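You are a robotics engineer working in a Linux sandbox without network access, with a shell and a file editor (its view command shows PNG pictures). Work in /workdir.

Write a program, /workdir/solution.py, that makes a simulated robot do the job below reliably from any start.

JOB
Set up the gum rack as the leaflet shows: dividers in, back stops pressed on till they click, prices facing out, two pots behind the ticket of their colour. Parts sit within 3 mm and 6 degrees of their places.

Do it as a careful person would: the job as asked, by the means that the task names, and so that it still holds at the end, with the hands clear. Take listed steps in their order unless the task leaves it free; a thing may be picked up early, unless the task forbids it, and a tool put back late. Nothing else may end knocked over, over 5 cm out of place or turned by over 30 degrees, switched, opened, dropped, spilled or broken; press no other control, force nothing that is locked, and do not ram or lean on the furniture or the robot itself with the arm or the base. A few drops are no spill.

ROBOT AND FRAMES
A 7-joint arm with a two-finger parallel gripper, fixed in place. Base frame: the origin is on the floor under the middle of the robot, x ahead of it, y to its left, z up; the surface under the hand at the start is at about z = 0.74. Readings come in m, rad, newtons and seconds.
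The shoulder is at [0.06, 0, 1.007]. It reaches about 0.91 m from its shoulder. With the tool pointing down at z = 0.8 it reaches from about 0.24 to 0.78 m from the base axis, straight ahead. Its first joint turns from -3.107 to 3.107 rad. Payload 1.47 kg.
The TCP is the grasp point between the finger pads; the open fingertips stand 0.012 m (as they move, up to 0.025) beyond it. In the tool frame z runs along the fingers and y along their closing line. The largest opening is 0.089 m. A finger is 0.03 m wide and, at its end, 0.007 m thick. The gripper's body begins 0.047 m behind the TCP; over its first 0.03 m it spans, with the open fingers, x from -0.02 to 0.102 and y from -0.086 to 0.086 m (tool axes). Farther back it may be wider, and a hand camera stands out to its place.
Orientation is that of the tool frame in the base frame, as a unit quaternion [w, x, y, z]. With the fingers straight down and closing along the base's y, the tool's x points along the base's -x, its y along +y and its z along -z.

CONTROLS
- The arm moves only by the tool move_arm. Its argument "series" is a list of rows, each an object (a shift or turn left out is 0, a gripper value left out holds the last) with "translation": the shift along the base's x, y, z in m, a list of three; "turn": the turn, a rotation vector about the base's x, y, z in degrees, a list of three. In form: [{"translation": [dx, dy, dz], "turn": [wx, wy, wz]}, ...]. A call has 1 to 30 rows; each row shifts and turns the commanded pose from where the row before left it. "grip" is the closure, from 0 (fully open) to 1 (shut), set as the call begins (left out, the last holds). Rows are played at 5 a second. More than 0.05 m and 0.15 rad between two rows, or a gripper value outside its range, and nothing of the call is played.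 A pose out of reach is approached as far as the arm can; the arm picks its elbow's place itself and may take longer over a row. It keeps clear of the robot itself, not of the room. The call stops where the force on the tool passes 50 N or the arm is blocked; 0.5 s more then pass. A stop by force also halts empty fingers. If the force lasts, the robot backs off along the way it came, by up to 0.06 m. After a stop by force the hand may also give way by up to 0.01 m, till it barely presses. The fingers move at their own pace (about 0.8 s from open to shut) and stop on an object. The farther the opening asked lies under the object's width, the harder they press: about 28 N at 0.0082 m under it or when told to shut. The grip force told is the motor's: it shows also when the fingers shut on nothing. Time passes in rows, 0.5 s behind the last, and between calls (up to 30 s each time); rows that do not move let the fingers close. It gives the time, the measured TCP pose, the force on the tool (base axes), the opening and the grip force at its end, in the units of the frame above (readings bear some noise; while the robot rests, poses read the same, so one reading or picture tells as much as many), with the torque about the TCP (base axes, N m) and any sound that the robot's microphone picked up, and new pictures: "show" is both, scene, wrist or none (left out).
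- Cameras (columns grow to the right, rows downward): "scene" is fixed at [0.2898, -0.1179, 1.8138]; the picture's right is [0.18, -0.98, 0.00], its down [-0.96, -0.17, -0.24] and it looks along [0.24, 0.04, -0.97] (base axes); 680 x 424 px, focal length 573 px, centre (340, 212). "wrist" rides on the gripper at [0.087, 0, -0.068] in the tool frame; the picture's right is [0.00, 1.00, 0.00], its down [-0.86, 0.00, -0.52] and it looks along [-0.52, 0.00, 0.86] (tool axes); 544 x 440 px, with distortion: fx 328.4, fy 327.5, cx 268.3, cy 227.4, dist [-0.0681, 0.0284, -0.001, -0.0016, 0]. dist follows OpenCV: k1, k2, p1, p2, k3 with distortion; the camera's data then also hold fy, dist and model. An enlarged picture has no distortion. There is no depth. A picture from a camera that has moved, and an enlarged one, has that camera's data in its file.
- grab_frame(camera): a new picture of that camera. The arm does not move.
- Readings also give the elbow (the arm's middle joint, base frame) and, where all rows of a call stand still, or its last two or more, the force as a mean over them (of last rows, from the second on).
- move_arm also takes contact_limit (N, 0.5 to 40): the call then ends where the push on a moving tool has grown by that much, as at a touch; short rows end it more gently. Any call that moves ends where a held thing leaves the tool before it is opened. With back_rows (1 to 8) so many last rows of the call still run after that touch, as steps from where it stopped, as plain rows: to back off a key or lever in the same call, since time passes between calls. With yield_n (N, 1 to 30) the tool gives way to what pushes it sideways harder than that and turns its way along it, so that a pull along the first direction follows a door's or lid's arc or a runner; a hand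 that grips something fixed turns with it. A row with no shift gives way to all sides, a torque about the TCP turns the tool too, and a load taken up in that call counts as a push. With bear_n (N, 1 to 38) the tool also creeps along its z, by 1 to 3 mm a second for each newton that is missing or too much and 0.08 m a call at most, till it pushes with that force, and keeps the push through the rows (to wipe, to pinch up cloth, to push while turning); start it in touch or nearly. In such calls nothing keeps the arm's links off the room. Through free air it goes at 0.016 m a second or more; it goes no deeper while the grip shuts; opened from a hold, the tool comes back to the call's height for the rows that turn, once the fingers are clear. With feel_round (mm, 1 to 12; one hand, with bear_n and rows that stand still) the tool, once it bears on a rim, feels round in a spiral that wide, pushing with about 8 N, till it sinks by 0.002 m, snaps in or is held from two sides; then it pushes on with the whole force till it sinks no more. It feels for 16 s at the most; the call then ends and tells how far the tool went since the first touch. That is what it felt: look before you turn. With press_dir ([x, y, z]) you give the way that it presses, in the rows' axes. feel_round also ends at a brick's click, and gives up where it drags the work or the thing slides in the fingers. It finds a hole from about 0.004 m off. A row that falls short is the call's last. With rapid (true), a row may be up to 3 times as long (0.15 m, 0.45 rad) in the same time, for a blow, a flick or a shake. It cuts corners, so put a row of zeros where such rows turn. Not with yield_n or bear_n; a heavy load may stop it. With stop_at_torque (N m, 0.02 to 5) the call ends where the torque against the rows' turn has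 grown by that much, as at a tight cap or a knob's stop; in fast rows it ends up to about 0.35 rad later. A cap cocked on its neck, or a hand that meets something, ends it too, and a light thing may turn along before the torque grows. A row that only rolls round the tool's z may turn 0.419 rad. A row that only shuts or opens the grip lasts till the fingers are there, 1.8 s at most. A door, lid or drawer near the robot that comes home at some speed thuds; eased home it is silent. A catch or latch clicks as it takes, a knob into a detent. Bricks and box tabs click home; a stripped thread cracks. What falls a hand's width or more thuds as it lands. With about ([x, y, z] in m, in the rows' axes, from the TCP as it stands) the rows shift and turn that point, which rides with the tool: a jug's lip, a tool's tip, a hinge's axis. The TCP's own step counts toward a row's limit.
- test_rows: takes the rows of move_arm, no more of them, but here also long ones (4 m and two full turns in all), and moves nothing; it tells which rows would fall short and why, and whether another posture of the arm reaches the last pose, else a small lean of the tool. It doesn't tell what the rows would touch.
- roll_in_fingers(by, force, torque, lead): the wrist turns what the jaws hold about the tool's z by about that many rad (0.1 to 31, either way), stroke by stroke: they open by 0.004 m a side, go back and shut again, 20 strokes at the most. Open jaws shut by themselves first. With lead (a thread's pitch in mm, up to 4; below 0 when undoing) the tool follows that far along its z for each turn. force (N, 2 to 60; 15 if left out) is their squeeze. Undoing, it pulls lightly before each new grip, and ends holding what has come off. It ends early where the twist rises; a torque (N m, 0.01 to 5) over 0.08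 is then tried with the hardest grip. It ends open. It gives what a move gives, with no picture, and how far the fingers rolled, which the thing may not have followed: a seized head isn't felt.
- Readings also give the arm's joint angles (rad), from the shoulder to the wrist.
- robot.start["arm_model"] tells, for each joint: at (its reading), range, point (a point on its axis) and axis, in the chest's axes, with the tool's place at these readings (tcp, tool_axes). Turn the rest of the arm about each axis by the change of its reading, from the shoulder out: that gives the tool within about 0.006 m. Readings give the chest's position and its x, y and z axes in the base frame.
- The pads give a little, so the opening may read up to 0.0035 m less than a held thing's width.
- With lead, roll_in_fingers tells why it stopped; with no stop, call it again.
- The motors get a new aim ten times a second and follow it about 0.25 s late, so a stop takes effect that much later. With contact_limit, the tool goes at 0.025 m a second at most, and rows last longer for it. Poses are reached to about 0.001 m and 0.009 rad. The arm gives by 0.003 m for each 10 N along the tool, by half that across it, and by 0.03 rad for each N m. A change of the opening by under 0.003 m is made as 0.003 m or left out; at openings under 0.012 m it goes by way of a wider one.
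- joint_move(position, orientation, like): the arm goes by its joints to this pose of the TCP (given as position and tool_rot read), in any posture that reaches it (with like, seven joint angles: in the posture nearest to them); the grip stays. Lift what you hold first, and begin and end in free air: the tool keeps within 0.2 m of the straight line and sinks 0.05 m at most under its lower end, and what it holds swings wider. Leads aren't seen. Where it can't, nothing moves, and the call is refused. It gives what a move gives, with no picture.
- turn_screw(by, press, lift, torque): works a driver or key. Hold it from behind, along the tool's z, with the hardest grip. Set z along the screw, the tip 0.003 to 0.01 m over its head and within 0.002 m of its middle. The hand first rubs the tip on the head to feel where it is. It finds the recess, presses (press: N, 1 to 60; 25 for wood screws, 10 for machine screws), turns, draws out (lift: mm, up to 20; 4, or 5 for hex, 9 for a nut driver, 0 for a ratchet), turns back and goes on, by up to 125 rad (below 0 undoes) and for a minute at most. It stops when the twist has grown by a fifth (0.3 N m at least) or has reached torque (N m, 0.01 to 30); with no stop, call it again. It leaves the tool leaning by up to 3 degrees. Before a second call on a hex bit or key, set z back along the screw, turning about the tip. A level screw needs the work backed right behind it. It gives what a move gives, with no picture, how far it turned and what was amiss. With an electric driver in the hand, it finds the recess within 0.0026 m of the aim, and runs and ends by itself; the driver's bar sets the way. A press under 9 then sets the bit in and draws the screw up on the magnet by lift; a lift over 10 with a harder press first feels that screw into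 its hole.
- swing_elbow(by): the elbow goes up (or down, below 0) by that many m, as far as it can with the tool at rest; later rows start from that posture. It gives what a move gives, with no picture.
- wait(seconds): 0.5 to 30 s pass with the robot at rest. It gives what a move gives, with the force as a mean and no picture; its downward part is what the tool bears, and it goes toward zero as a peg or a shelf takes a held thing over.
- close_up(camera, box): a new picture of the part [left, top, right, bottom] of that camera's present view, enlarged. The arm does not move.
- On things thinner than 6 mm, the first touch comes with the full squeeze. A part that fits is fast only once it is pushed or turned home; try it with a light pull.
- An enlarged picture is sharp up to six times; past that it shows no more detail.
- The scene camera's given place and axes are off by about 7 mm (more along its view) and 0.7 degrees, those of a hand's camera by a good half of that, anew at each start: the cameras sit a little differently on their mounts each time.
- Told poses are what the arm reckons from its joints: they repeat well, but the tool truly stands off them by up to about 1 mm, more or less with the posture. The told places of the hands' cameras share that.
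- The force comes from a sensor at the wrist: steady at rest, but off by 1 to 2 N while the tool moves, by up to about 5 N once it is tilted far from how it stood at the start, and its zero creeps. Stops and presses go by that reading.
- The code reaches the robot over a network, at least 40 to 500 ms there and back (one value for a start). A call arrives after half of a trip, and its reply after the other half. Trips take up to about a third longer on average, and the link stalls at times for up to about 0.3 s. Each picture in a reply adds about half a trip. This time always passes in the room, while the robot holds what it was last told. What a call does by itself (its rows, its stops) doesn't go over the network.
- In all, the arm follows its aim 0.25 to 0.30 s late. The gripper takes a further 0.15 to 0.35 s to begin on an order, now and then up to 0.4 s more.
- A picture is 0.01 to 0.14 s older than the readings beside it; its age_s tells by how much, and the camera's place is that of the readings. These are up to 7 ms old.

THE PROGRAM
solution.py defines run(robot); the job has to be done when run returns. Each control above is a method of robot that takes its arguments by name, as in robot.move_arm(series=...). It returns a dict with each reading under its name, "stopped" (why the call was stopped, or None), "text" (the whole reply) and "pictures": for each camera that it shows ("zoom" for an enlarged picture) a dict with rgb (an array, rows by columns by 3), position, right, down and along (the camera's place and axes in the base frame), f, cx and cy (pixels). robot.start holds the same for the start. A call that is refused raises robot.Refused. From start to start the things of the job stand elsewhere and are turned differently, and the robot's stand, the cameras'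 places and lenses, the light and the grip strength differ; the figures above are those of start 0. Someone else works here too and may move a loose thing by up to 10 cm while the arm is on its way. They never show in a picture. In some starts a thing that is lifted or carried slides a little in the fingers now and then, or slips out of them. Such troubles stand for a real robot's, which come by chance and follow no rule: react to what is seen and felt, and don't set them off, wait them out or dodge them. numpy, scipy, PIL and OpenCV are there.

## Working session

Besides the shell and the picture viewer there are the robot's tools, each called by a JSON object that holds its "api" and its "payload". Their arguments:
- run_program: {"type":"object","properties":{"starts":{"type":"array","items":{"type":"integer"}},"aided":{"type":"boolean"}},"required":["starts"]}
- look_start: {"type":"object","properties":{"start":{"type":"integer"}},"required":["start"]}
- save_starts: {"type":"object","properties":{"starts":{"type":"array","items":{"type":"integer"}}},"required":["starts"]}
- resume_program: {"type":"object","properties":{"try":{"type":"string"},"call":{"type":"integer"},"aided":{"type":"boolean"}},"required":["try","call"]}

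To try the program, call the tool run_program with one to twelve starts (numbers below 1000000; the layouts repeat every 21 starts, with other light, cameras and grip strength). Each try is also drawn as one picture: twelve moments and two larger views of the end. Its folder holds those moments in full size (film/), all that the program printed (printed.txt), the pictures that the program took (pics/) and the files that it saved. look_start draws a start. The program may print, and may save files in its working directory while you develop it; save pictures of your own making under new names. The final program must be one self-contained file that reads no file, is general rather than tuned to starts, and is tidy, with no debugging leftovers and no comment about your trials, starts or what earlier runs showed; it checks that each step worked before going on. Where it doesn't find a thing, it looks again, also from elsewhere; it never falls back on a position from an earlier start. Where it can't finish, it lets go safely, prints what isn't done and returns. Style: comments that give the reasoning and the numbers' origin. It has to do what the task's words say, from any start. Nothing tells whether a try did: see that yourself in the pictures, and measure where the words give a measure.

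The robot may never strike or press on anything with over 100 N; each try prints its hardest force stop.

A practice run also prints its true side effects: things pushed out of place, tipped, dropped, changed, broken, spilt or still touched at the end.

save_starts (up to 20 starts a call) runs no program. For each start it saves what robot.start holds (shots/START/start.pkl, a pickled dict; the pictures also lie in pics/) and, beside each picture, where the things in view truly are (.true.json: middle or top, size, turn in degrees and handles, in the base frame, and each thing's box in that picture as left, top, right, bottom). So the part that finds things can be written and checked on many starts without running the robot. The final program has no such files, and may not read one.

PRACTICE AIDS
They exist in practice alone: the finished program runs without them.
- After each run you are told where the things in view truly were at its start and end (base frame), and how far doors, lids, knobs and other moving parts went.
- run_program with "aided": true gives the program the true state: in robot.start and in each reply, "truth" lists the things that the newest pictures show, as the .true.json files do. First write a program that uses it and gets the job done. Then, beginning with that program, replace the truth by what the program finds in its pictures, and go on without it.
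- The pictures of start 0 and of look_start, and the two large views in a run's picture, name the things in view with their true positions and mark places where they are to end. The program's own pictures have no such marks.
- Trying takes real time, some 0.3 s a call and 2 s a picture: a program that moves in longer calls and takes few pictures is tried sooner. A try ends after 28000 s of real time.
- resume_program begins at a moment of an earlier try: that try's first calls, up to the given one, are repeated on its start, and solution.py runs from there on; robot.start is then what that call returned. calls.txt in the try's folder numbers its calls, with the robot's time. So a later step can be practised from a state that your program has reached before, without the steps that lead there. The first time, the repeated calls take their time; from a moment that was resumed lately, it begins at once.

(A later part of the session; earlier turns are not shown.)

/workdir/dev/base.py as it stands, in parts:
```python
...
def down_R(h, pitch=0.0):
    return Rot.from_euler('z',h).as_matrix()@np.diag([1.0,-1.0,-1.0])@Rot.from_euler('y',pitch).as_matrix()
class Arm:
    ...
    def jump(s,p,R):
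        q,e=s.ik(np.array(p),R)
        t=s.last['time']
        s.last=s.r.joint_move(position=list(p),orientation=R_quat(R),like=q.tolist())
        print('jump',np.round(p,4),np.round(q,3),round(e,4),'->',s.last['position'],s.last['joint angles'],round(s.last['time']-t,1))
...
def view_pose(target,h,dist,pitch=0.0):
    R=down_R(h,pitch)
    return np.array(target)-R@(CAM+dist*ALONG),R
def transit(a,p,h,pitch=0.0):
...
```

View /tmp/m.png

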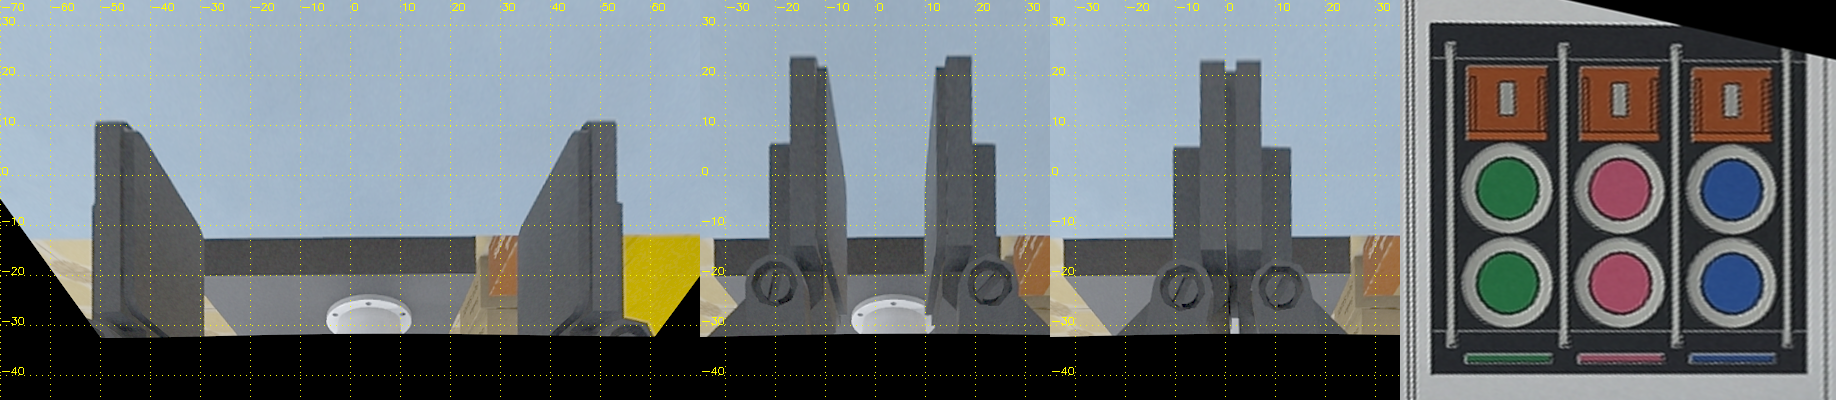

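```bash
cd /workdir && python3 - <<'EOF'
import pickle,numpy as np
from scipy.spatial.transform import Rotation as Rot
for i in range(11):
    d=pickle.load(open(f'shots/{i}/start.pkl','rb')); w=d['pictures']['wrist']; R=Rot.from_quat(np.roll(d['tool_rot'],-1)).as_matrix()
    print(np.round(R.T@(w['position']-d['position']),4),np.round(R.T@w['along'],4),np.round(R.T@w['right'],4),w['cx'],w['cy'],w['dist'])
EOF
cat dev/base.py > solution.py; cat >> solution.py <<'EOF'
def run(robot):
    a=Arm(robot); S={}; TR={}
    def note(r):
        for t in (r.get('truth') or []):
            if isinstance(t,dict): TR[(t['name'],tuple(t['centre']))]=t
    note(robot.start)
    def shot(name,cam='wrist',box=None):
        r=robot.grab_frame(camera=cam) if box is None else robot.close_up(camera=cam,box=box)
        note(r)
        pic=list(r['pictures'].values())[0]
        S[name]=dict(pic=pic,pos=a.last['position'],rot=a.last['tool_rot'],w=a.last['gripper_width'])
    def zoom(name,k,cx=268,cy=227):
        shot(name,box=[cx-272/k,cy-220/k,cx+272/k,cy+220/k])
    D=np.radians
    az0=np.arctan2(a.p[1],a.p[0]-0.06)
    pol=lambda az,r,z:[0.06+r*np.cos(az),r*np.sin(az),z]
    try: a.jump(pol(az0,0.45,1.1),down_R(az0,D(20)))
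    except robot.Refused as e: print('refused',e)
    a.last=robot.move_arm(series=[{}],grip=1)
    azs=[-40,0,40]
    if robot.start['position'][1]<-0.36 and robot.start['position'][2]<1.0: azs=[-80,-40,0]
    for az in azs:
        transit(a,pol(D(az),0.5,1.1),D(az),D(36)); shot(f'sv{az}')
    d=[t for k,t in TR.items() if k[0]=='lane deck'][0]; c=np.array(d['centre']); az=np.arctan2(c[1],c[0]-.06)
    for i,(h,dist,pt) in enumerate([(0,0.3,10),(-110,0.24,0),(110,0.24,0)]):
        p,R=view_pose(c,az+D(h),dist,D(pt)); transit(a,p,az+D(h),D(pt)); zoom(f'deck{i}',1.3,268,200)
    transit(a,pol(az,0.5,0.95),az+D(90),0); zoom('closed',3,270,330)
    a.last=robot.move_arm(series=[{}]*3,grip=0); zoom('open',1.1,270,235)
    pickle.dump((S,TR),open('S.pkl','wb'))
EOF
```

```text
[ 0.0862 -0.0009 -0.0679] [-5.157e-01 -7.000e-04  8.567e-01] [-9.e-04  1.e+00  3.e-04] 268.3 227.4 [-0.0681  0.0284 -0.001  -0.0016  0.    ]
[ 0.0861  0.0008 -0.0677] [-0.5153  0.001   0.8571] [-0.      1.     -0.0011] 268.3 227.4 [-0.0681  0.0284 -0.001  -0.0016  0.    ]
[ 0.0869 -0.0009 -0.068 ] [-5.166e-01  7.000e-04  8.562e-01] [-6.e-04  1.e+00 -1.e-03] 268.3 227.4 [-0.0681  0.0284 -0.001  -0.0016  0.    ]
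[ 0.0867 -0.0011 -0.0679] [-0.517  0.001  0.856] [-7.0e-04  1.0e+00 -1.6e-03] 268.3 227.4 [-0.0681  0.0284 -0.001  -0.0016  0.    ]
[ 0.087   0.0009 -0.0683] [-0.5169 -0.0011  0.8561] [-2.9e-03  1.0e+00 -5.0e-04] 268.3 227.4 [-0.0681  0.0284 -0.001  -0.0016  0.    ]
[ 0.0862 -0.001  -0.068 ] [-5.180e-01  2.000e-04  8.554e-01] [-0.0019  1.     -0.0014] 268.3 227.4 [-0.0681  0.0284 -0.001  -0.0016  0.    ]
[ 0.0877  0.0002 -0.0679] [-5.166e-01 -5.000e-04  8.562e-01] [3.e-04 1.e+00 7.e-04] 268.3 227.4 [-0.0681  0.0284 -0.001  -0.0016  0.    ]
[ 0.086   0.0013 -0.068 ] [-5.178e-01  1.000e-04  8.555e-01] [-8.e-04  1.e+00 -6.e-04] 268.3 227.4 [-0.0681  0.0284 -0.001  -0.0016  0.    ]
[ 0.0874  0.0011 -0.0678] [-5.174e-01 -1.000e-04  8.558e-01] [-4.e-04  1.e+00 -1.e-04] 268.3 227.4 [-0.0681  0.0284 -0.001  -0.0016  0.    ]
[ 0.0856 -0.0011 -0.0677] [-0.5169 -0.0009  0.856 ] [-1.e-04  1.e+00  9.e-04] 268.3 227.4 [-0.0681  0.0284 -0.001  -0.0016  0.    ]
[ 0.0863 -0.001  -0.0679] [-5.165e-01  4.000e-04  8.564e-01] [-5.e-04  1.e+00 -8.e-04] 268.3 227.4 [-0.0681  0.0284 -0.001  -0.0016  0.    ]
```

{"api": "run_program", "payload": {"starts": [21,22,23,25,26,28,29,30,31], "aided": true}}

```text
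start 21: the program ran to its end; ended at 32 s after 18 calls; force stops 0; side effects: none; picture: runs/007_start21/film.png
truly, at the start (base frame, m): lane deck middle [0.49, -0.055, 0.752], turned -19.0 degrees; lane divider middle [0.587, 0.215, 0.772], turned -92.0 degrees; lane divider middle [0.586, 0.181, 0.772], turned -92.0 degrees; lane divider middle [0.585, 0.147, 0.772], turned -92.0 degrees; lane divider middle [0.584, 0.113, 0.772], turned -92.0 degrees; mint price ticket middle [0.606, 0.306, 0.774], turned -89.0 degrees; mint gum pot middle [0.728, -0.412, 0.78], turned -10.0 degrees; mint gum pot middle [0.51, -0.244, 0.78], turned -36.0 degrees; peach price ticket middle [0.654, 0.307, 0.774], turned -89.0 degrees; peach gum pot middle [0.626, -0.261, 0.78], turned 33.0 degrees; peach gum pot middle [0.439, -0.328, 0.78], turned -16.0 degrees; blueberry price ticket middle [0.558, 0.305, 0.774], turned -89.0 degrees; blueberry gum pot middle [0.555, -0.418, 0.78], turned 72.0 degrees; blueberry gum pot middle [0.521, -0.328, 0.78], turned 21.0 degrees; back stop middle [0.393, 0.305, 0.771], turned -84.0 degrees; back stop middle [0.758, 0.281, 0.771], turned -111.0 degrees
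truly, at the end (base frame, m): lane deck middle [0.49, -0.055, 0.752], turned -19.0 degrees; lane divider middle [0.587, 0.215, 0.772], turned -92.0 degrees; lane divider middle [0.586, 0.181, 0.772], turned -92.0 degrees; lane divider middle [0.585, 0.147, 0.772], turned -92.0 degrees; lane divider middle [0.584, 0.113, 0.772], turned -92.0 degrees; mint price ticket middle [0.606, 0.306, 0.774], turned -89.0 degrees; mint gum pot middle [0.728, -0.412, 0.78], turned -10.0 degrees; mint gum pot middle [0.51, -0.244, 0.78], turned -36.0 degrees; peach price ticket middle [0.654, 0.307, 0.774], turned -89.0 degrees; peach gum pot middle [0.626, -0.261, 0.78], turned 33.0 degrees; peach gum pot middle [0.439, -0.328, 0.78], turned -16.0 degrees; blueberry price ticket middle [0.558, 0.305, 0.774], turned -89.0 degrees; blueberry gum pot middle [0.555, -0.418, 0.78], turned 72.0 degrees; blueberry gum pot middle [0.521, -0.328, 0.78], turned 21.0 degrees; back stop middle [0.393, 0.305, 0.771], turned -84.0 degrees; back stop middle [0.758, 0.281, 0.771], turned -111.0 degrees
jump [ 0.3698 -0.3264  1.1   ] [-0.812 -0.369  0.     2.144  0.     1.018 -0.   ] 0.0 -> [0.3703, -0.3259, 1.1002] [-0.812, -0.367, 0.002, 2.14, 0.0, 1.023, 0.002] 3.5
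tr [ 0.443 -0.321  1.1  ] err [0.7 0.4 0. ] [ 0.0014  0.0053 -0.0028] [-0.74, -0.365, 0.038, 2.286, 0.03, 0.586, -0.021] 6.9
tr [0.56 0.   1.1 ] err [-0.7  1.  -0.7] [ 0.0013 -0.0044  0.0025] [-0.326, -0.38, 0.297, 2.279, 0.202, 0.607, -0.141] 9.9
tr [0.443 0.321 1.1  ] err [-0.  -0.6  1.1] [-0.0038  0.0064  0.0024] [0.105, -0.428, 0.525, 2.274, 0.398, 0.63, -0.286] 12.9
tr [ 0.523 -0.059  0.95 ] err [ 0.5 -0.9 -0.2] [-0.0054 -0.0036  0.0009] [-0.414, -0.106, 0.276, 2.257, 0.047, 0.819, -0.038] 16.4
tr [ 0.473 -0.088  0.89 ] err [-0.8  1.3  0.2] [-0.0017 -0.001  -0.0038] [-0.497, -0.059, 0.29, 2.34, 0.023, 0.859, 1.82] 20.6
tr [ 0.482 -0.019  0.89 ] err [-0.9 -0.8 -0.1] [0.0056 0.0006 0.0008] [-0.25, -0.058, 0.202, 2.344, 0.009, 0.855, -1.847] 27.3
tr [ 0.556 -0.063  0.95 ] err [0.5 0.  0.3] [-0.004   0.0045  0.0016] [-0.279, 0.115, 0.157, 1.955, -0.016, 1.07, -1.557] 29.1

start 22: the program ran to its end; ended at 33 s after 18 calls; force stops 0; side effects: none; picture: runs/007_start22/film.png
truly, at the start (base frame, m): lane deck middle [0.462, -0.078, 0.752], turned -18.0 degrees; lane divider middle [0.553, 0.2, 0.772], turned -77.0 degrees; lane divider middle [0.561, 0.167, 0.772], turned -77.0 degrees; lane divider middle [0.568, 0.134, 0.772], turned -77.0 degrees; lane divider middle [0.576, 0.101, 0.772], turned -77.0 degrees; mint price ticket middle [0.567, 0.296, 0.774], turned -86.0 degrees; mint gum pot middle [0.719, -0.38, 0.78], turned 14.0 degrees; mint gum pot middle [0.64, -0.215, 0.78], turned -16.0 degrees; peach price ticket middle [0.615, 0.3, 0.774], turned -86.0 degrees; peach gum pot middle [0.621, -0.296, 0.78], turned 25.0 degrees; peach gum pot middle [0.579, -0.462, 0.78], turned 1.0 degrees; blueberry price ticket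 middle [0.519, 0.293, 0.774], turned -86.0 degrees; blueberry gum pot middle [0.605, -0.38, 0.78], turned 50.0 degrees; blueberry gum pot middle [0.434, -0.326, 0.78], turned 4.0 degrees; back stop middle [0.38, 0.246, 0.771], turned -77.0 degrees; back stop middle [0.762, 0.392, 0.771], turned -78.0 degrees
truly, at the end (base frame, m): lane deck middle [0.462, -0.078, 0.752], turned -18.0 degrees; lane divider middle [0.553, 0.2, 0.772], turned -77.0 degrees; lane divider middle [0.561, 0.167, 0.772], turned -77.0 degrees; lane divider middle [0.568, 0.134, 0.772], turned -77.0 degrees; lane divider middle [0.576, 0.101, 0.772], turned -77.0 degrees; mint price ticket middle [0.567, 0.296, 0.774], turned -86.0 degrees; mint gum pot middle [0.719, -0.38, 0.78], turned 14.0 degrees; mint gum pot middle [0.64, -0.215, 0.78], turned -16.0 degrees; peach price ticket middle [0.615, 0.3, 0.774], turned -86.0 degrees; peach gum pot middle [0.621, -0.296, 0.78], turned 25.0 degrees; peach gum pot middle [0.579, -0.462, 0.78], turned 1.0 degrees; blueberry price ticket middle [0.519, 0.293, 0.774], turned -86.0 degrees; blueberry gum pot middle [0.605, -0.38, 0.78], turned 50.0 degrees; blueberry gum pot middle [0.434, -0.326, 0.78], turned 4.0 degrees; back stop middle [0.38, 0.246, 0.771], turned -77.0 degrees; back stop middle [0.762, 0.392, 0.771], turned -78.0 degrees
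jump [ 0.507  -0.0518  1.1   ] [-0.115 -0.369  0.     2.144  0.     1.018 -0.   ] 0.0 -> [0.5066, -0.0517, 1.0999] [-0.11, -0.368, -0.005, 2.142, 0.0, 1.023, -0.002] 3.5
tr [ 0.443 -0.321  1.1  ] err [-0.   0.1  0.1] [ 0.0011  0.0007 -0.0006] [-0.435, -0.374, -0.239, 2.281, -0.168, 0.6, 0.12] 7.9
tr [0.56 0.   1.1 ] err [-0.1  0.2 -0.2] [0.0039 0.0019 0.0076] [-0.023, -0.363, 0.024, 2.285, -0.003, 0.59, 0.012] 10.9
tr [0.443 0.321 1.1  ] err [-0.2 -0.1  0.1] [-0.0018 -0.001  -0.0026] [0.408, -0.377, 0.26, 2.281, 0.192, 0.602, -0.143] 14.0
tr [ 0.495 -0.084  0.95 ] err [-0.5 -0.1 -0.5] [ 0.0012 -0.0057 -0.0045] [-0.103, -0.185, -0.086, 2.34, -0.024, 0.815, 0.014] 17.5
tr [ 0.443 -0.109  0.89 ] err [ 0.6 -1.1 -0.8] [ 0.001  -0.0017  0.0062] [-0.284, -0.126, 0.005, 2.419, -0.002, 0.85, 1.838] 21.6
tr [ 0.456 -0.042  0.89 ] err [-0.9  2.  -0.6] [-0.0011 -0.0043 -0.0011] [0.059, -0.131, -0.159, 2.421, -0.026, 0.857, -1.81] 28.4
tr [ 0.551 -0.095  0.95 ] err [ 0.1 -0.1  0. ] [-0.0013  0.0015  0.0025] [0.003, 0.117, -0.204, 1.955, 0.03, 1.072, -1.59] 30.3

start 23: the program ran to its end; ended at 34 s after 18 calls; force stops 0; side effects: none; picture: runs/007_start23/film.png
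truly, at the start (base frame, m): lane deck middle [0.259, -0.311, 0.752], turned -137.0 degrees; lane divider middle [0.631, -0.306, 0.772], turned -160.0 degrees; lane divider middle [0.599, -0.318, 0.772], turned -160.0 degrees; lane divider middle [0.567, -0.33, 0.772], turned -160.0 degrees; lane divider middle [0.535, -0.341, 0.772], turned -160.0 degrees; mint price ticket middle [0.61, -0.116, 0.774], turned -129.0 degrees; mint gum pot middle [0.173, -0.771, 0.78], turned -28.0 degrees; mint gum pot middle [0.308, -0.528, 0.78], turned -82.0 degrees; peach price ticket middle [0.647, -0.146, 0.774], turned -129.0 degrees; peach gum pot middle [0.362, -0.615, 0.78], turned -16.0 degrees; peach gum pot middle [0.054, -0.547, 0.78], turned -49.0 degrees; blueberry price ticket middle [0.572, -0.086, 0.774], turned -129.0 degrees; blueberry gum pot middle [0.223, -0.656, 0.78], turned 16.0 degrees; blueberry gum pot middle [0.146, -0.475, 0.78], turned 8.0 degrees; back stop middle [0.675, -0.016, 0.771], turned -129.0 degrees; back stop middle [0.786, -0.212, 0.771], turned -163.0 degrees
truly, at the end (base frame, m): lane deck middle [0.259, -0.311, 0.752], turned -137.0 degrees; lane divider middle [0.631, -0.306, 0.772], turned -160.0 degrees; lane divider middle [0.599, -0.318, 0.772], turned -160.0 degrees; lane divider middle [0.567, -0.33, 0.772], turned -160.0 degrees; lane divider middle [0.535, -0.341, 0.772], turned -160.0 degrees; mint price ticket middle [0.61, -0.116, 0.774], turned -129.0 degrees; mint gum pot middle [0.173, -0.771, 0.78], turned -28.0 degrees; mint gum pot middle [0.308, -0.528, 0.78], turned -82.0 degrees; peach price ticket middle [0.647, -0.146, 0.774], turned -129.0 degrees; peach gum pot middle [0.362, -0.615, 0.78], turned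 -16.0 degrees; peach gum pot middle [0.054, -0.547, 0.78], turned -49.0 degrees; blueberry price ticket middle [0.572, -0.086, 0.774], turned -129.0 degrees; blueberry gum pot middle [0.223, -0.656, 0.78], turned 16.0 degrees; blueberry gum pot middle [0.146, -0.475, 0.78], turned 8.0 degrees; back stop middle [0.675, -0.016, 0.771], turned -129.0 degrees; back stop middle [0.786, -0.212, 0.771], turned -163.0 degrees
jump [ 0.4198 -0.2703  1.1   ] [-0.644 -0.37   0.     2.144 -0.     1.018  0.   ] 0.0 -> [0.4199, -0.2705, 1.0999] [-0.63, -0.367, -0.01, 2.142, -0.009, 1.021, 0.007] 3.6
tr [ 0.443 -0.321  1.1  ] err [-0.7  0.2 -0.2] [-0.0001  0.0051 -0.0058] [-0.653, -0.367, -0.044, 2.288, -0.019, 0.588, 0.01] 7.0
tr [0.56 0.   1.1 ] err [ 0.3  0.5 -0.1] [ 0.0045 -0.0025  0.0057] [-0.222, -0.368, 0.202, 2.278, 0.127, 0.602, -0.087] 10.0
tr [0.443 0.321 1.1  ] err [ 0.9  0.8 -0.1] [ 0.0029  0.0007 -0.005 ] [0.194, -0.4, 0.45, 2.269, 0.326, 0.623, -0.241] 13.0
tr [ 0.277 -0.339  0.95 ] err [-0.8 -2.5  0.8] [0.0032 0.0021 0.0066] [-0.606, -0.351, -0.38, 2.468, -0.18, 0.829, 0.141] 17.9
tr [ 0.223 -0.319  0.89 ] err [ 0.5  0.5 -0.4] [ 0.0015  0.0042 -0.0023] [-0.902, -0.274, -0.194, 2.559, -0.066, 0.85, 1.873] 22.1
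tr [ 0.281 -0.282  0.89 ] err [ 1.6 -0.6 -0.9] [-0.0009  0.0018  0.0026] [-0.271, -0.318, -0.625, 2.546, -0.239, 0.871, -1.63] 28.9
tr [ 0.329 -0.421  0.95 ] err [ 0.  -0.3 -0.1] [-0.0044  0.0008 -0.0022] [-0.304, 0.159, -0.738, 1.944, 0.126, 1.086, -1.667] 30.9

start 25: the program ran to its end; ended at 32 s after 18 calls; force stops 0; side effects: none; picture: runs/007_start25/film.png
truly, at the start (base frame, m): lane deck middle [0.528, -0.065, 0.752], turned 98.0 degrees; lane divider middle [0.583, 0.202, 0.772], turned -86.0 degrees; lane divider middle [0.585, 0.169, 0.772], turned -86.0 degrees; lane divider middle [0.588, 0.135, 0.772], turned -86.0 degrees; lane divider middle [0.591, 0.101, 0.772], turned -86.0 degrees; mint price ticket middle [0.529, 0.291, 0.774], turned -101.0 degrees; mint gum pot middle [0.527, -0.533, 0.78], turned -81.0 degrees; mint gum pot middle [0.472, -0.242, 0.78], turned -2.0 degrees; peach price ticket middle [0.577, 0.281, 0.774], turned -101.0 degrees; peach gum pot middle [0.694, -0.234, 0.78], turned -4.0 degrees; peach gum pot middle [0.554, -0.457, 0.78], turned 5.0 degrees; blueberry price ticket middle [0.482, 0.3, 0.774], turned -101.0 degrees; blueberry gum pot middle [0.613, -0.38, 0.78], turned 75.0 degrees; blueberry gum pot middle [0.529, -0.348, 0.78], turned 20.0 degrees; back stop middle [0.388, 0.36, 0.771], turned -110.0 degrees; back stop middle [0.65, 0.406, 0.771], turned -76.0 degrees
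truly, at the end (base frame, m): lane deck middle [0.528, -0.065, 0.752], turned 98.0 degrees; lane divider middle [0.583, 0.202, 0.772], turned -86.0 degrees; lane divider middle [0.585, 0.169, 0.772], turned -86.0 degrees; lane divider middle [0.588, 0.135, 0.772], turned -86.0 degrees; lane divider middle [0.591, 0.101, 0.772], turned -86.0 degrees; mint price ticket middle [0.529, 0.291, 0.774], turned -101.0 degrees; mint gum pot middle [0.527, -0.533, 0.78], turned -81.0 degrees; mint gum pot middle [0.472, -0.242, 0.78], turned -2.0 degrees; peach price ticket middle [0.577, 0.281, 0.774], turned -101.0 degrees; peach gum pot middle [0.694, -0.234, 0.78], turned -4.0 degrees; peach gum pot middle [0.554, -0.457, 0.78], turned 5.0 degrees; blueberry price ticket middle [0.482, 0.3, 0.774], turned -101.0 degrees; blueberry gum pot middle [0.613, -0.38, 0.78], turned 75.0 degrees; blueberry gum pot middle [0.529, -0.348, 0.78], turned 20.0 degrees; back stop middle [0.388, 0.36, 0.771], turned -110.0 degrees; back stop middle [0.65, 0.406, 0.771], turned -76.0 degrees
jump [ 0.3446 -0.3486  1.1   ] [-0.886 -0.37   0.     2.144 -0.     1.018  0.   ] 0.0 -> [0.3445, -0.3488, 1.1] [-0.864, -0.367, -0.017, 2.14, -0.014, 1.023, 0.012] 3.4
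tr [ 0.443 -0.321  1.1  ] err [0.1 1.  0. ] [ 0.0014  0.0053 -0.0028] [-0.747, -0.367, 0.045, 2.29, 0.035, 0.585, -0.026] 7.0
tr [0.56 0.   1.1 ] err [ 0.1  0.1 -0.5] [ 0.0038 -0.0063 -0.0051] [-0.337, -0.377, 0.304, 2.274, 0.211, 0.613, -0.157] 10.0
tr [0.443 0.321 1.1  ] err [-0.5 -0.2  1.2] [-0.0064  0.0007  0.0033] [0.093, -0.429, 0.534, 2.271, 0.408, 0.639, -0.29] 13.0
tr [ 0.561 -0.07   0.95 ] err [ 0.3 -0.7 -1.2] [-0.0017  0.0022 -0.0016] [-0.424, 0.021, 0.286, 2.122, -0.005, 0.822, 0.002] 16.4
tr [ 0.511 -0.097  0.89 ] err [-0.1  0.5  0.8] [-0.0045 -0.0003  0.0015] [-0.382, 0.068, 0.171, 2.194, -0.01, 0.881, 1.855] 20.6
tr [ 0.52  -0.029  0.89 ] err [-1.4 -0.6  0.9] [ 0.001   0.0044 -0.0015] [-0.374, 0.063, 0.312, 2.204, -0.024, 0.873, -1.829] 27.4
tr [ 0.555 -0.069  0.95 ] err [ 0.1 -0.2  0.6] [-0.0028  0.0002  0.0021] [-0.504, 0.124, 0.38, 1.951, -0.049, 1.075, -1.534] 29.3

start 26: the program ran to its end; ended at 33 s after 18 calls; force stops 0; side effects: none; picture: runs/007_start26/film.png
truly, at the start (base frame, m): lane deck middle [0.532, -0.104, 0.752], turned -1.0 degrees; lane divider middle [0.641, 0.166, 0.772], turned -89.0 degrees; lane divider middle [0.642, 0.132, 0.772], turned -89.0 degrees; lane divider middle [0.642, 0.098, 0.772], turned -89.0 degrees; lane divider middle [0.642, 0.064, 0.772], turned -89.0 degrees; mint price ticket middle [0.503, 0.283, 0.774], turned -87.0 degrees; mint gum pot middle [0.665, -0.468, 0.78], turned -8.0 degrees; mint gum pot middle [0.45, -0.265, 0.78], turned -14.0 degrees; peach price ticket middle [0.551, 0.285, 0.774], turned -87.0 degrees; peach gum pot middle [0.699, -0.199, 0.78], turned 25.0 degrees; peach gum pot middle [0.408, -0.449, 0.78], turned -158.0 degrees; blueberry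 price ticket middle [0.456, 0.28, 0.774], turned -87.0 degrees; blueberry gum pot middle [0.615, -0.36, 0.78], turned 51.0 degrees; blueberry gum pot middle [0.558, -0.273, 0.78], turned -129.0 degrees; back stop middle [0.466, 0.389, 0.771], turned -63.0 degrees; back stop middle [0.744, 0.258, 0.771], turned -125.0 degrees
truly, at the end (base frame, m): lane deck middle [0.532, -0.104, 0.752], turned -1.0 degrees; lane divider middle [0.641, 0.166, 0.772], turned -89.0 degrees; lane divider middle [0.642, 0.132, 0.772], turned -89.0 degrees; lane divider middle [0.642, 0.098, 0.772], turned -89.0 degrees; lane divider middle [0.642, 0.064, 0.772], turned -89.0 degrees; mint price ticket middle [0.503, 0.283, 0.774], turned -87.0 degrees; mint gum pot middle [0.665, -0.468, 0.78], turned -8.0 degrees; mint gum pot middle [0.45, -0.265, 0.78], turned -14.0 degrees; peach price ticket middle [0.551, 0.285, 0.774], turned -87.0 degrees; peach gum pot middle [0.699, -0.199, 0.78], turned 25.0 degrees; peach gum pot middle [0.408, -0.449, 0.78], turned -158.0 degrees; blueberry price ticket middle [0.456, 0.28, 0.774], turned -87.0 degrees; blueberry gum pot middle [0.615, -0.36, 0.78], turned 51.0 degrees; blueberry gum pot middle [0.558, -0.273, 0.78], turned -129.0 degrees; back stop middle [0.466, 0.389, 0.771], turned -63.0 degrees; back stop middle [0.744, 0.258, 0.771], turned -125.0 degrees
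jump [0.4883 0.1382 1.1   ] [ 0.312 -0.37   0.     2.144 -0.     1.019  0.   ] 0.0 -> [0.4884, 0.1384, 1.1001] [0.305, -0.37, 0.005, 2.143, 0.005, 1.018, -0.003] 3.4
tr [ 0.443 -0.321  1.1  ] err [-0.4 -0.4  0.3] [ 0.0028 -0.002  -0.0016] [-0.279, -0.391, -0.377, 2.276, -0.271, 0.614, 0.192] 8.5
tr [0.56 0.   1.1 ] err [-0.5  1.4 -0.3] [-0.0006  0.      0.0019] [0.126, -0.367, -0.11, 2.285, -0.082, 0.595, 0.066] 11.2
tr [0.443 0.321 1.1  ] err [-0.  -0.3  0.5] [-0.0019 -0.0043  0.0021] [0.562, -0.365, 0.122, 2.281, 0.087, 0.597, -0.059] 13.8
tr [ 0.565 -0.111  0.95 ] err [1.  1.4 0.2] [-0.0003  0.0006 -0.0058] [0.056, 0.058, -0.274, 2.077, 0.023, 0.833, -0.019] 17.9
tr [ 0.512 -0.135  0.89 ] err [ 1.  -1.2 -0.4] [ 0.0019 -0.0035  0.0015] [0.08, 0.115, -0.379, 2.149, 0.051, 0.888, 1.81] 22.7
tr [ 0.527 -0.068  0.89 ] err [ 0.3 -1.  -0.4] [0.0055 0.0032 0.0006] [-0.049, 0.101, -0.096, 2.157, 0.007, 0.88, -1.852] 29.1
tr [ 0.548 -0.108  0.95 ] err [-0.7 -1.   0. ] [-0.0087 -0.0019  0.0029] [-0.082, 0.119, -0.147, 1.95, 0.026, 1.08, -1.592] 30.6

start 28: the program ran to its end; ended at 33 s after 18 calls; force stops 0; side effects: none; picture: runs/007_start28/film.png
truly, at the start (base frame, m): lane deck middle [0.499, -0.119, 0.752], turned -25.0 degrees; lane divider middle [0.609, 0.158, 0.772], turned -90.0 degrees; lane divider middle [0.61, 0.124, 0.772], turned -90.0 degrees; lane divider middle [0.61, 0.09, 0.772], turned -90.0 degrees; lane divider middle [0.61, 0.056, 0.772], turned -90.0 degrees; mint price ticket middle [0.561, 0.238, 0.774], turned -79.0 degrees; mint gum pot middle [0.635, -0.549, 0.78], turned 1.0 degrees; mint gum pot middle [0.519, -0.302, 0.78], turned -54.0 degrees; peach price ticket middle [0.608, 0.247, 0.774], turned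 -79.0 degrees; peach gum pot middle [0.612, -0.305, 0.78], turned 26.0 degrees; peach gum pot middle [0.392, -0.37, 0.78], turned -14.0 degrees; blueberry price ticket middle [0.514, 0.229, 0.774], turned -79.0 degrees; blueberry gum pot middle [0.622, -0.466, 0.78], turned 59.0 degrees; blueberry gum pot middle [0.49, -0.423, 0.78], turned 39.0 degrees; back stop middle [0.383, 0.295, 0.771], turned -82.0 degrees; back stop middle [0.722, 0.293, 0.771], turned -95.0 degrees
truly, at the end (base frame, m): lane deck middle [0.499, -0.119, 0.752], turned -25.0 degrees; lane divider middle [0.609, 0.158, 0.772], turned -90.0 degrees; lane divider middle [0.61, 0.124, 0.772], turned -90.0 degrees; lane divider middle [0.61, 0.09, 0.772], turned -90.0 degrees; lane divider middle [0.61, 0.056, 0.772], turned -90.0 degrees; mint price ticket middle [0.561, 0.238, 0.774], turned -79.0 degrees; mint gum pot middle [0.635, -0.549, 0.78], turned 1.0 degrees; mint gum pot middle [0.519, -0.302, 0.78], turned -54.0 degrees; peach price ticket middle [0.608, 0.247, 0.774], turned -79.0 degrees; peach gum pot middle [0.612, -0.305, 0.78], turned 26.0 degrees; peach gum pot middle [0.392, -0.37, 0.78], turned -14.0 degrees; blueberry price ticket middle [0.514, 0.229, 0.774], turned -79.0 degrees; blueberry gum pot middle [0.622, -0.466, 0.78], turned 59.0 degrees; blueberry gum pot middle [0.49, -0.423, 0.78], turned 39.0 degrees; back stop middle [0.383, 0.295, 0.771], turned -82.0 degrees; back stop middle [0.722, 0.293, 0.771], turned -95.0 degrees
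jump [ 0.3405 -0.3519  1.1   ] [-8.970e-01 -3.700e-01  0.000e+00  2.144e+00 -0.000e+00  1.018e+00
  1.000e-03] 0.0 -> [0.3407, -0.352, 1.1001] [-0.888, -0.368, -0.007, 2.142, -0.003, 1.021, 0.0] 3.4
tr [ 0.443 -0.321  1.1  ] err [-0.3  0.4  0.1] [-0.0014 -0.0005 -0.001 ] [-0.766, -0.365, 0.061, 2.283, 0.047, 0.595, -0.035] 7.0
tr [0.56 0.   1.1 ] err [-0.1  0.6 -0.1] [-0.0006  0.      0.0019] [-0.344, -0.382, 0.311, 2.281, 0.216, 0.606, -0.155] 10.1
tr [0.443 0.321 1.1  ] err [-0.  -0.4  0.3] [-0.0037  0.0024 -0.0004] [0.094, -0.429, 0.534, 2.274, 0.41, 0.634, -0.297] 13.2
tr [ 0.531 -0.128  0.95 ] err [-0.7 -0.6 -0.6] [-0.003  -0.0005 -0.0013] [-0.485, -0.037, 0.216, 2.185, 0.017, 0.82, -0.017] 17.1
tr [ 0.478 -0.149  0.89 ] err [ 0.6 -0.6 -0.6] [-0.0018 -0.0009  0.0011] [-0.499, 0.019, 0.157, 2.258, 0.0, 0.867, 1.843] 21.3
tr [ 0.496 -0.083  0.89 ] err [ 0.1  0.9 -0.3] [ 0.0012  0.0043 -0.0019] [-0.389, 0.012, 0.204, 2.265, -0.003, 0.862, -1.84] 28.1
tr [ 0.543 -0.131  0.95 ] err [-0.5 -0.5 -0.1] [-0.0056  0.0007 -0.0009] [-0.415, 0.119, 0.155, 1.951, -0.016, 1.077, -1.562] 29.8

start 29: the program ran to its end; ended at 35 s after 18 calls; force stops 0; side effects: none; picture: runs/007_start29/film.png
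truly, at the start (base frame, m): lane deck middle [0.432, -0.054, 0.752], turned -168.0 degrees; lane divider middle [0.52, 0.21, 0.772], turned -84.0 degrees; lane divider middle [0.523, 0.176, 0.772], turned -84.0 degrees; lane divider middle [0.527, 0.142, 0.772], turned -84.0 degrees; lane divider middle [0.53, 0.109, 0.772], turned -84.0 degrees; mint price ticket middle [0.634, 0.303, 0.774], turned -89.0 degrees; mint gum pot middle [0.696, -0.416, 0.78], turned 14.0 degrees; mint gum pot middle [0.429, -0.247, 0.78], turned 95.0 degrees; peach price ticket middle [0.682, 0.304, 0.774], turned -89.0 degrees; peach gum pot middle [0.601, -0.295, 0.78], turned 13.0 degrees; peach gum pot middle [0.418, -0.365, 0.78], turned -82.0 degrees; blueberry price ticket middle [0.586, 0.302, 0.774], turned -89.0 degrees; blueberry gum pot middle [0.614, -0.401, 0.78], turned 33.0 degrees; blueberry gum pot middle [0.508, -0.365, 0.78], turned -156.0 degrees; back stop middle [0.489, 0.344, 0.771], turned -77.0 degrees; back stop middle [0.677, 0.398, 0.771], turned -68.0 degrees
truly, at the end (base frame, m): lane deck middle [0.432, -0.054, 0.752], turned -168.0 degrees; lane divider middle [0.52, 0.21, 0.772], turned -84.0 degrees; lane divider middle [0.523, 0.176, 0.772], turned -84.0 degrees; lane divider middle [0.527, 0.142, 0.772], turned -84.0 degrees; lane divider middle [0.53, 0.109, 0.772], turned -84.0 degrees; mint price ticket middle [0.634, 0.303, 0.774], turned -89.0 degrees; mint gum pot middle [0.696, -0.416, 0.78], turned 14.0 degrees; mint gum pot middle [0.429, -0.247, 0.78], turned 95.0 degrees; peach price ticket middle [0.682, 0.304, 0.774], turned -89.0 degrees; peach gum pot middle [0.601, -0.295, 0.78], turned 13.0 degrees; peach gum pot middle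 [0.418, -0.365, 0.78], turned -82.0 degrees; blueberry price ticket middle [0.586, 0.302, 0.774], turned -89.0 degrees; blueberry gum pot middle [0.614, -0.401, 0.78], turned 33.0 degrees; blueberry gum pot middle [0.508, -0.365, 0.78], turned -156.0 degrees; back stop middle [0.489, 0.344, 0.771], turned -77.0 degrees; back stop middle [0.677, 0.398, 0.771], turned -68.0 degrees
jump [ 0.4948 -0.116   1.1   ] [-0.261 -0.369  0.     2.144 -0.     1.018  0.   ] 0.0 -> [0.4946, -0.116, 1.0996] [-0.25, -0.37, -0.009, 2.145, -0.007, 1.018, 0.005] 3.4
tr [ 0.443 -0.321  1.1  ] err [-0.3  0.2  0. ] [-0.0026 -0.     -0.0034] [-0.485, -0.37, -0.194, 2.281, -0.127, 0.6, 0.089] 8.1
tr [0.56 0.   1.1 ] err [0.1 1.  0.3] [ 0.     -0.0019  0.0063] [-0.07, -0.363, 0.066, 2.281, 0.033, 0.595, -0.014] 11.2
tr [0.443 0.321 1.1  ] err [-0.1 -0.3  0. ] [ 0.0002  0.0065 -0.0032] [0.363, -0.384, 0.304, 2.285, 0.213, 0.599, -0.159] 14.5
tr [ 0.465 -0.059  0.95 ] err [ 0.3 -0.7  0.4] [-0.0047  0.0004  0.002 ] [-0.126, -0.302, -0.023, 2.45, -0.002, 0.819, 0.002] 18.2
tr [ 0.415 -0.086  0.89 ] err [-0.8 -0.1  0.3] [-0.0051 -0.0031 -0.0019] [-0.407, -0.246, 0.162, 2.531, 0.058, 0.859, 1.775] 22.6
tr [ 0.425 -0.018  0.89 ] err [ 0.6 -0.8  0.8] [ 0.0003 -0.0028  0.0023] [0.136, -0.243, -0.187, 2.527, -0.059, 0.859, -1.778] 29.7
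tr [ 0.555 -0.072  0.95 ] err [ 0.6 -0.1  0.4] [-0.0013  0.0015  0.0003] [0.08, 0.12, -0.236, 1.95, 0.035, 1.075, -1.597] 32.0

start 30: the program ran to its end; ended at 33 s after 18 calls; force stops 0; side effects: none; picture: runs/007_start30/film.png
truly, at the start (base frame, m): lane deck middle [0.636, 0.057, 0.752], turned 4.0 degrees; lane divider middle [0.446, 0.321, 0.772], turned -79.0 degrees; lane divider middle [0.453, 0.288, 0.772], turned -79.0 degrees; lane divider middle [0.459, 0.255, 0.772], turned -79.0 degrees; lane divider middle [0.466, 0.221, 0.772], turned -79.0 degrees; mint price ticket middle [0.655, 0.303, 0.774], turned -85.0 degrees; mint gum pot middle [0.623, -0.34, 0.78], turned -21.0 degrees; mint gum pot middle [0.41, -0.078, 0.78], turned -152.0 degrees; peach price ticket middle [0.703, 0.308, 0.774], turned -85.0 degrees; peach gum pot middle [0.683, -0.115, 0.78], turned 16.0 degrees; peach gum pot middle [0.511, -0.319, 0.78], turned -11.0 degrees; blueberry price ticket middle [0.607, 0.299, 0.774], turned -85.0 degrees; blueberry gum pot middle [0.733, -0.238, 0.78], turned 50.0 degrees; blueberry gum pot middle [0.533, -0.229, 0.78], turned 13.0 degrees; back stop middle [0.633, 0.431, 0.771], turned -125.0 degrees; back stop middle [0.736, 0.417, 0.771], turned -128.0 degrees
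truly, at the end (base frame, m): lane deck middle [0.636, 0.057, 0.752], turned 4.0 degrees; lane divider middle [0.446, 0.321, 0.772], turned -79.0 degrees; lane divider middle [0.453, 0.288, 0.772], turned -79.0 degrees; lane divider middle [0.459, 0.255, 0.772], turned -79.0 degrees; lane divider middle [0.466, 0.221, 0.772], turned -79.0 degrees; mint price ticket middle [0.655, 0.303, 0.774], turned -85.0 degrees; mint gum pot middle [0.623, -0.34, 0.78], turned -21.0 degrees; mint gum pot middle [0.41, -0.078, 0.78], turned -152.0 degrees; peach price ticket middle [0.703, 0.308, 0.774], turned -85.0 degrees; peach gum pot middle [0.683, -0.115, 0.78], turned 16.0 degrees; peach gum pot middle [0.511, -0.319, 0.78], turned -11.0 degrees; blueberry price ticket middle [0.607, 0.299, 0.774], turned -85.0 degrees; blueberry gum pot middle [0.733, -0.238, 0.78], turned 50.0 degrees; blueberry gum pot middle [0.533, -0.229, 0.78], turned 13.0 degrees; back stop middle [0.633, 0.431, 0.771], turned -125.0 degrees; back stop middle [0.736, 0.417, 0.771], turned -128.0 degrees
jump [0.5006 0.0917 1.1   ] [ 0.205 -0.37   0.     2.144 -0.     1.018  0.   ] 0.0 -> [0.5005, 0.0919, 1.1] [0.197, -0.37, 0.009, 2.147, -0.002, 1.016, 0.002] 3.5
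tr [ 0.443 -0.321  1.1  ] err [-0.  -0.6 -0.1] [ 0.0018 -0.001   0.0026] [-0.323, -0.382, -0.337, 2.276, -0.248, 0.609, 0.183] 9.3
tr [0.56 0.   1.1 ] err [0.7 0.2 0. ] [-0.0038 -0.0063  0.0051] [0.089, -0.36, -0.08, 2.276, -0.054, 0.602, 0.047] 12.2
tr [0.443 0.321 1.1  ] err [-0.7  1.  -0.2] [ 0.0008  0.0047 -0.0094] [0.503, -0.37, 0.178, 2.286, 0.127, 0.592, -0.099] 15.0
tr [0.669 0.06  0.95 ] err [ 0.4 -0.8  0.1] [ 0.0002 -0.0001  0.0043] [0.161, 0.365, -0.073, 1.665, 0.031, 0.937, -0.017] 18.2
tr [0.627 0.022 0.89 ] err [-1.5  0.6  0.6] [-0.0035 -0.0053 -0.001 ] [0.391, 0.424, -0.41, 1.745, 0.197, 1.018, 1.73] 22.3
tr [0.62 0.09 0.89] err [-0.3 -0.2  0. ] [ 0.0006 -0.0028 -0.0042] [-0.031, 0.407, 0.22, 1.744, -0.103, 1.007, -1.796] 28.9
tr [0.558 0.049 0.95 ] err [-0.4 -0.1  0.2] [-0.0001  0.0028  0.0039] [-0.068, 0.115, 0.175, 1.955, -0.023, 1.072, -1.55] 30.6

start 31: the program ran to its end; ended at 32 s after 18 calls; force stops 0; side effects: none; picture: runs/007_start31/film.png
truly, at the start (base frame, m): lane deck middle [0.428, -0.077, 0.752], turned -105.0 degrees; lane divider middle [0.641, 0.219, 0.772], turned -89.0 degrees; lane divider middle [0.642, 0.185, 0.772], turned -89.0 degrees; lane divider middle [0.643, 0.151, 0.772], turned -89.0 degrees; lane divider middle [0.643, 0.117, 0.772], turned -89.0 degrees; mint price ticket middle [0.626, 0.305, 0.774], turned -91.0 degrees; mint gum pot middle [0.708, -0.347, 0.78], turned -7.0 degrees; mint gum pot middle [0.648, -0.173, 0.78], turned -19.0 degrees; peach price ticket middle [0.674, 0.305, 0.774], turned -91.0 degrees; peach gum pot middle [0.617, -0.272, 0.78], turned 11.0 degrees; peach gum pot middle [0.593, -0.478, 0.78], turned -19.0 degrees; blueberry price ticket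 middle [0.578, 0.306, 0.774], turned -91.0 degrees; blueberry gum pot middle [0.609, -0.367, 0.78], turned -6.0 degrees; blueberry gum pot middle [0.515, -0.348, 0.78], turned 44.0 degrees; back stop middle [0.468, 0.248, 0.771], turned -114.0 degrees; back stop middle [0.671, 0.412, 0.771], turned -67.0 degrees
truly, at the end (base frame, m): lane deck middle [0.428, -0.077, 0.752], turned -105.0 degrees; lane divider middle [0.641, 0.219, 0.772], turned -89.0 degrees; lane divider middle [0.642, 0.185, 0.772], turned -89.0 degrees; lane divider middle [0.643, 0.151, 0.772], turned -89.0 degrees; lane divider middle [0.643, 0.117, 0.772], turned -89.0 degrees; mint price ticket middle [0.626, 0.305, 0.774], turned -91.0 degrees; mint gum pot middle [0.708, -0.347, 0.78], turned -7.0 degrees; mint gum pot middle [0.648, -0.173, 0.78], turned -19.0 degrees; peach price ticket middle [0.674, 0.305, 0.774], turned -91.0 degrees; peach gum pot middle [0.617, -0.272, 0.78], turned 11.0 degrees; peach gum pot middle [0.593, -0.478, 0.78], turned -19.0 degrees; blueberry price ticket middle [0.578, 0.306, 0.774], turned -91.0 degrees; blueberry gum pot middle [0.609, -0.367, 0.78], turned -6.0 degrees; blueberry gum pot middle [0.515, -0.348, 0.78], turned 44.0 degrees; back stop middle [0.468, 0.248, 0.771], turned -114.0 degrees; back stop middle [0.671, 0.412, 0.771], turned -67.0 degrees
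jump [ 0.3108 -0.3737  1.1   ] [-0.98  -0.37   0.     2.144  0.     1.019 -0.   ] 0.0 -> [0.311, -0.3733, 1.0999] [-0.97, -0.372, -0.009, 2.147, 0.0, 1.014, -0.003] 3.3
tr [ 0.443 -0.321  1.1  ] err [-0.5  0.5  0.2] [-0.003  -0.0033  0.0078] [-0.803, -0.363, 0.096, 2.278, 0.059, 0.604, -0.037] 6.9
tr [0.56 0.   1.1 ] err [ 0.6 -0.3  0.1] [ 0.0025  0.     -0.0076] [-0.374, -0.382, 0.335, 2.276, 0.246, 0.609, -0.188] 9.8
tr [0.443 0.321 1.1  ] err [-0.1  0.1  0.7] [-0.0033 -0.0042 -0.0009] [0.03, -0.442, 0.586, 2.262, 0.456, 0.656, -0.326] 12.8
tr [ 0.461 -0.084  0.95 ] err [-0.2 -1.5 -0.5] [0.0018 0.0004 0.003 ] [-0.51, -0.316, 0.286, 2.454, 0.124, 0.819, -0.096] 16.3
tr [ 0.409 -0.108  0.89 ] err [-0.8  0.6 -0.4] [ 0.     0.    -0.004] [-0.845, -0.284, 0.538, 2.534, 0.188, 0.864, 1.674] 20.4
tr [ 0.423 -0.041  0.89 ] err [-0.9  0.3 -0.8] [-0.0002  0.0028 -0.0001] [-0.234, -0.25, 0.12, 2.539, 0.04, 0.846, -1.857] 27.1
tr [ 0.549 -0.102  0.95 ] err [-0.  -0.4  0.7] [-0.0044 -0.001  -0.0009] [-0.286, 0.117, 0.082, 1.95, -0.007, 1.077, -1.569] 29.2
```

```bash
cd /workdir; ls runs; grep -h -e refused -e STOP -e jump runs/*_start[23]?/printed.txt; python3 - <<'EOF'
import pickle,glob,numpy as np,cv2
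ims=[]
for f in sorted(glob.glob('runs/*_start[23]?/S.pkl'))[:6]:
    S,TR=pickle.load(open(f,'rb'))
    ims.append(np.hstack([S[k]['pic']['rgb'] for k in S if k.startswith('sv')]))
m=np.hstack([np.vstack(ims[:3]),np.vstack(ims[3:])]); cv2.imwrite('/tmp/m.png',cv2.resize(m[:,:,::-1],None,fx=0.6,fy=0.6,interpolation=cv2.INTER_AREA))
EOF
```

```text
002_start3
003_start3
004_start3
005_start3
006_start3
007_start21
007_start22
007_start23
007_start25
007_start26
007_start28
007_start29
007_start30
007_start31
jump [ 0.3698 -0.3264  1.1   ] [-0.812 -0.369  0.     2.144  0.     1.018 -0.   ] 0.0 -> [0.3703, -0.3259, 1.1002] [-0.812, -0.367, 0.002, 2.14, 0.0, 1.023, 0.002] 3.5
jump [ 0.507  -0.0518  1.1   ] [-0.115 -0.369  0.     2.144  0.     1.018 -0.   ] 0.0 -> [0.5066, -0.0517, 1.0999] [-0.11, -0.368, -0.005, 2.142, 0.0, 1.023, -0.002] 3.5
jump [ 0.4198 -0.2703  1.1   ] [-0.644 -0.37   0.     2.144 -0.     1.018  0.   ] 0.0 -> [0.4199, -0.2705, 1.0999] [-0.63, -0.367, -0.01, 2.142, -0.009, 1.021, 0.007] 3.6
jump [ 0.3446 -0.3486  1.1   ] [-0.886 -0.37   0.     2.144 -0.     1.018  0.   ] 0.0 -> [0.3445, -0.3488, 1.1] [-0.864, -0.367, -0.017, 2.14, -0.014, 1.023, 0.012] 3.4
jump [0.4883 0.1382 1.1   ] [ 0.312 -0.37   0.     2.144 -0.     1.019  0.   ] 0.0 -> [0.4884, 0.1384, 1.1001] [0.305, -0.37, 0.005, 2.143, 0.005, 1.018, -0.003] 3.4
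jump [ 0.3405 -0.3519  1.1   ] [-8.970e-01 -3.700e-01  0.000e+00  2.144e+00 -0.000e+00  1.018e+00
jump [ 0.4948 -0.116   1.1   ] [-0.261 -0.369  0.     2.144 -0.     1.018  0.   ] 0.0 -> [0.4946, -0.116, 1.0996] [-0.25, -0.37, -0.009, 2.145, -0.007, 1.018, 0.005] 3.4
jump [0.5006 0.0917 1.1   ] [ 0.205 -0.37   0.     2.144 -0.     1.018  0.   ] 0.0 -> [0.5005, 0.0919, 1.1] [0.197, -0.37, 0.009, 2.147, -0.002, 1.016, 0.002] 3.5
jump [ 0.3108 -0.3737  1.1   ] [-0.98  -0.37   0.     2.144  0.     1.019 -0.   ] 0.0 -> [0.311, -0.3733, 1.0999] [-0.97, -0.372, -0.009, 2.147, 0.0, 1.014, -0.003] 3.3
```

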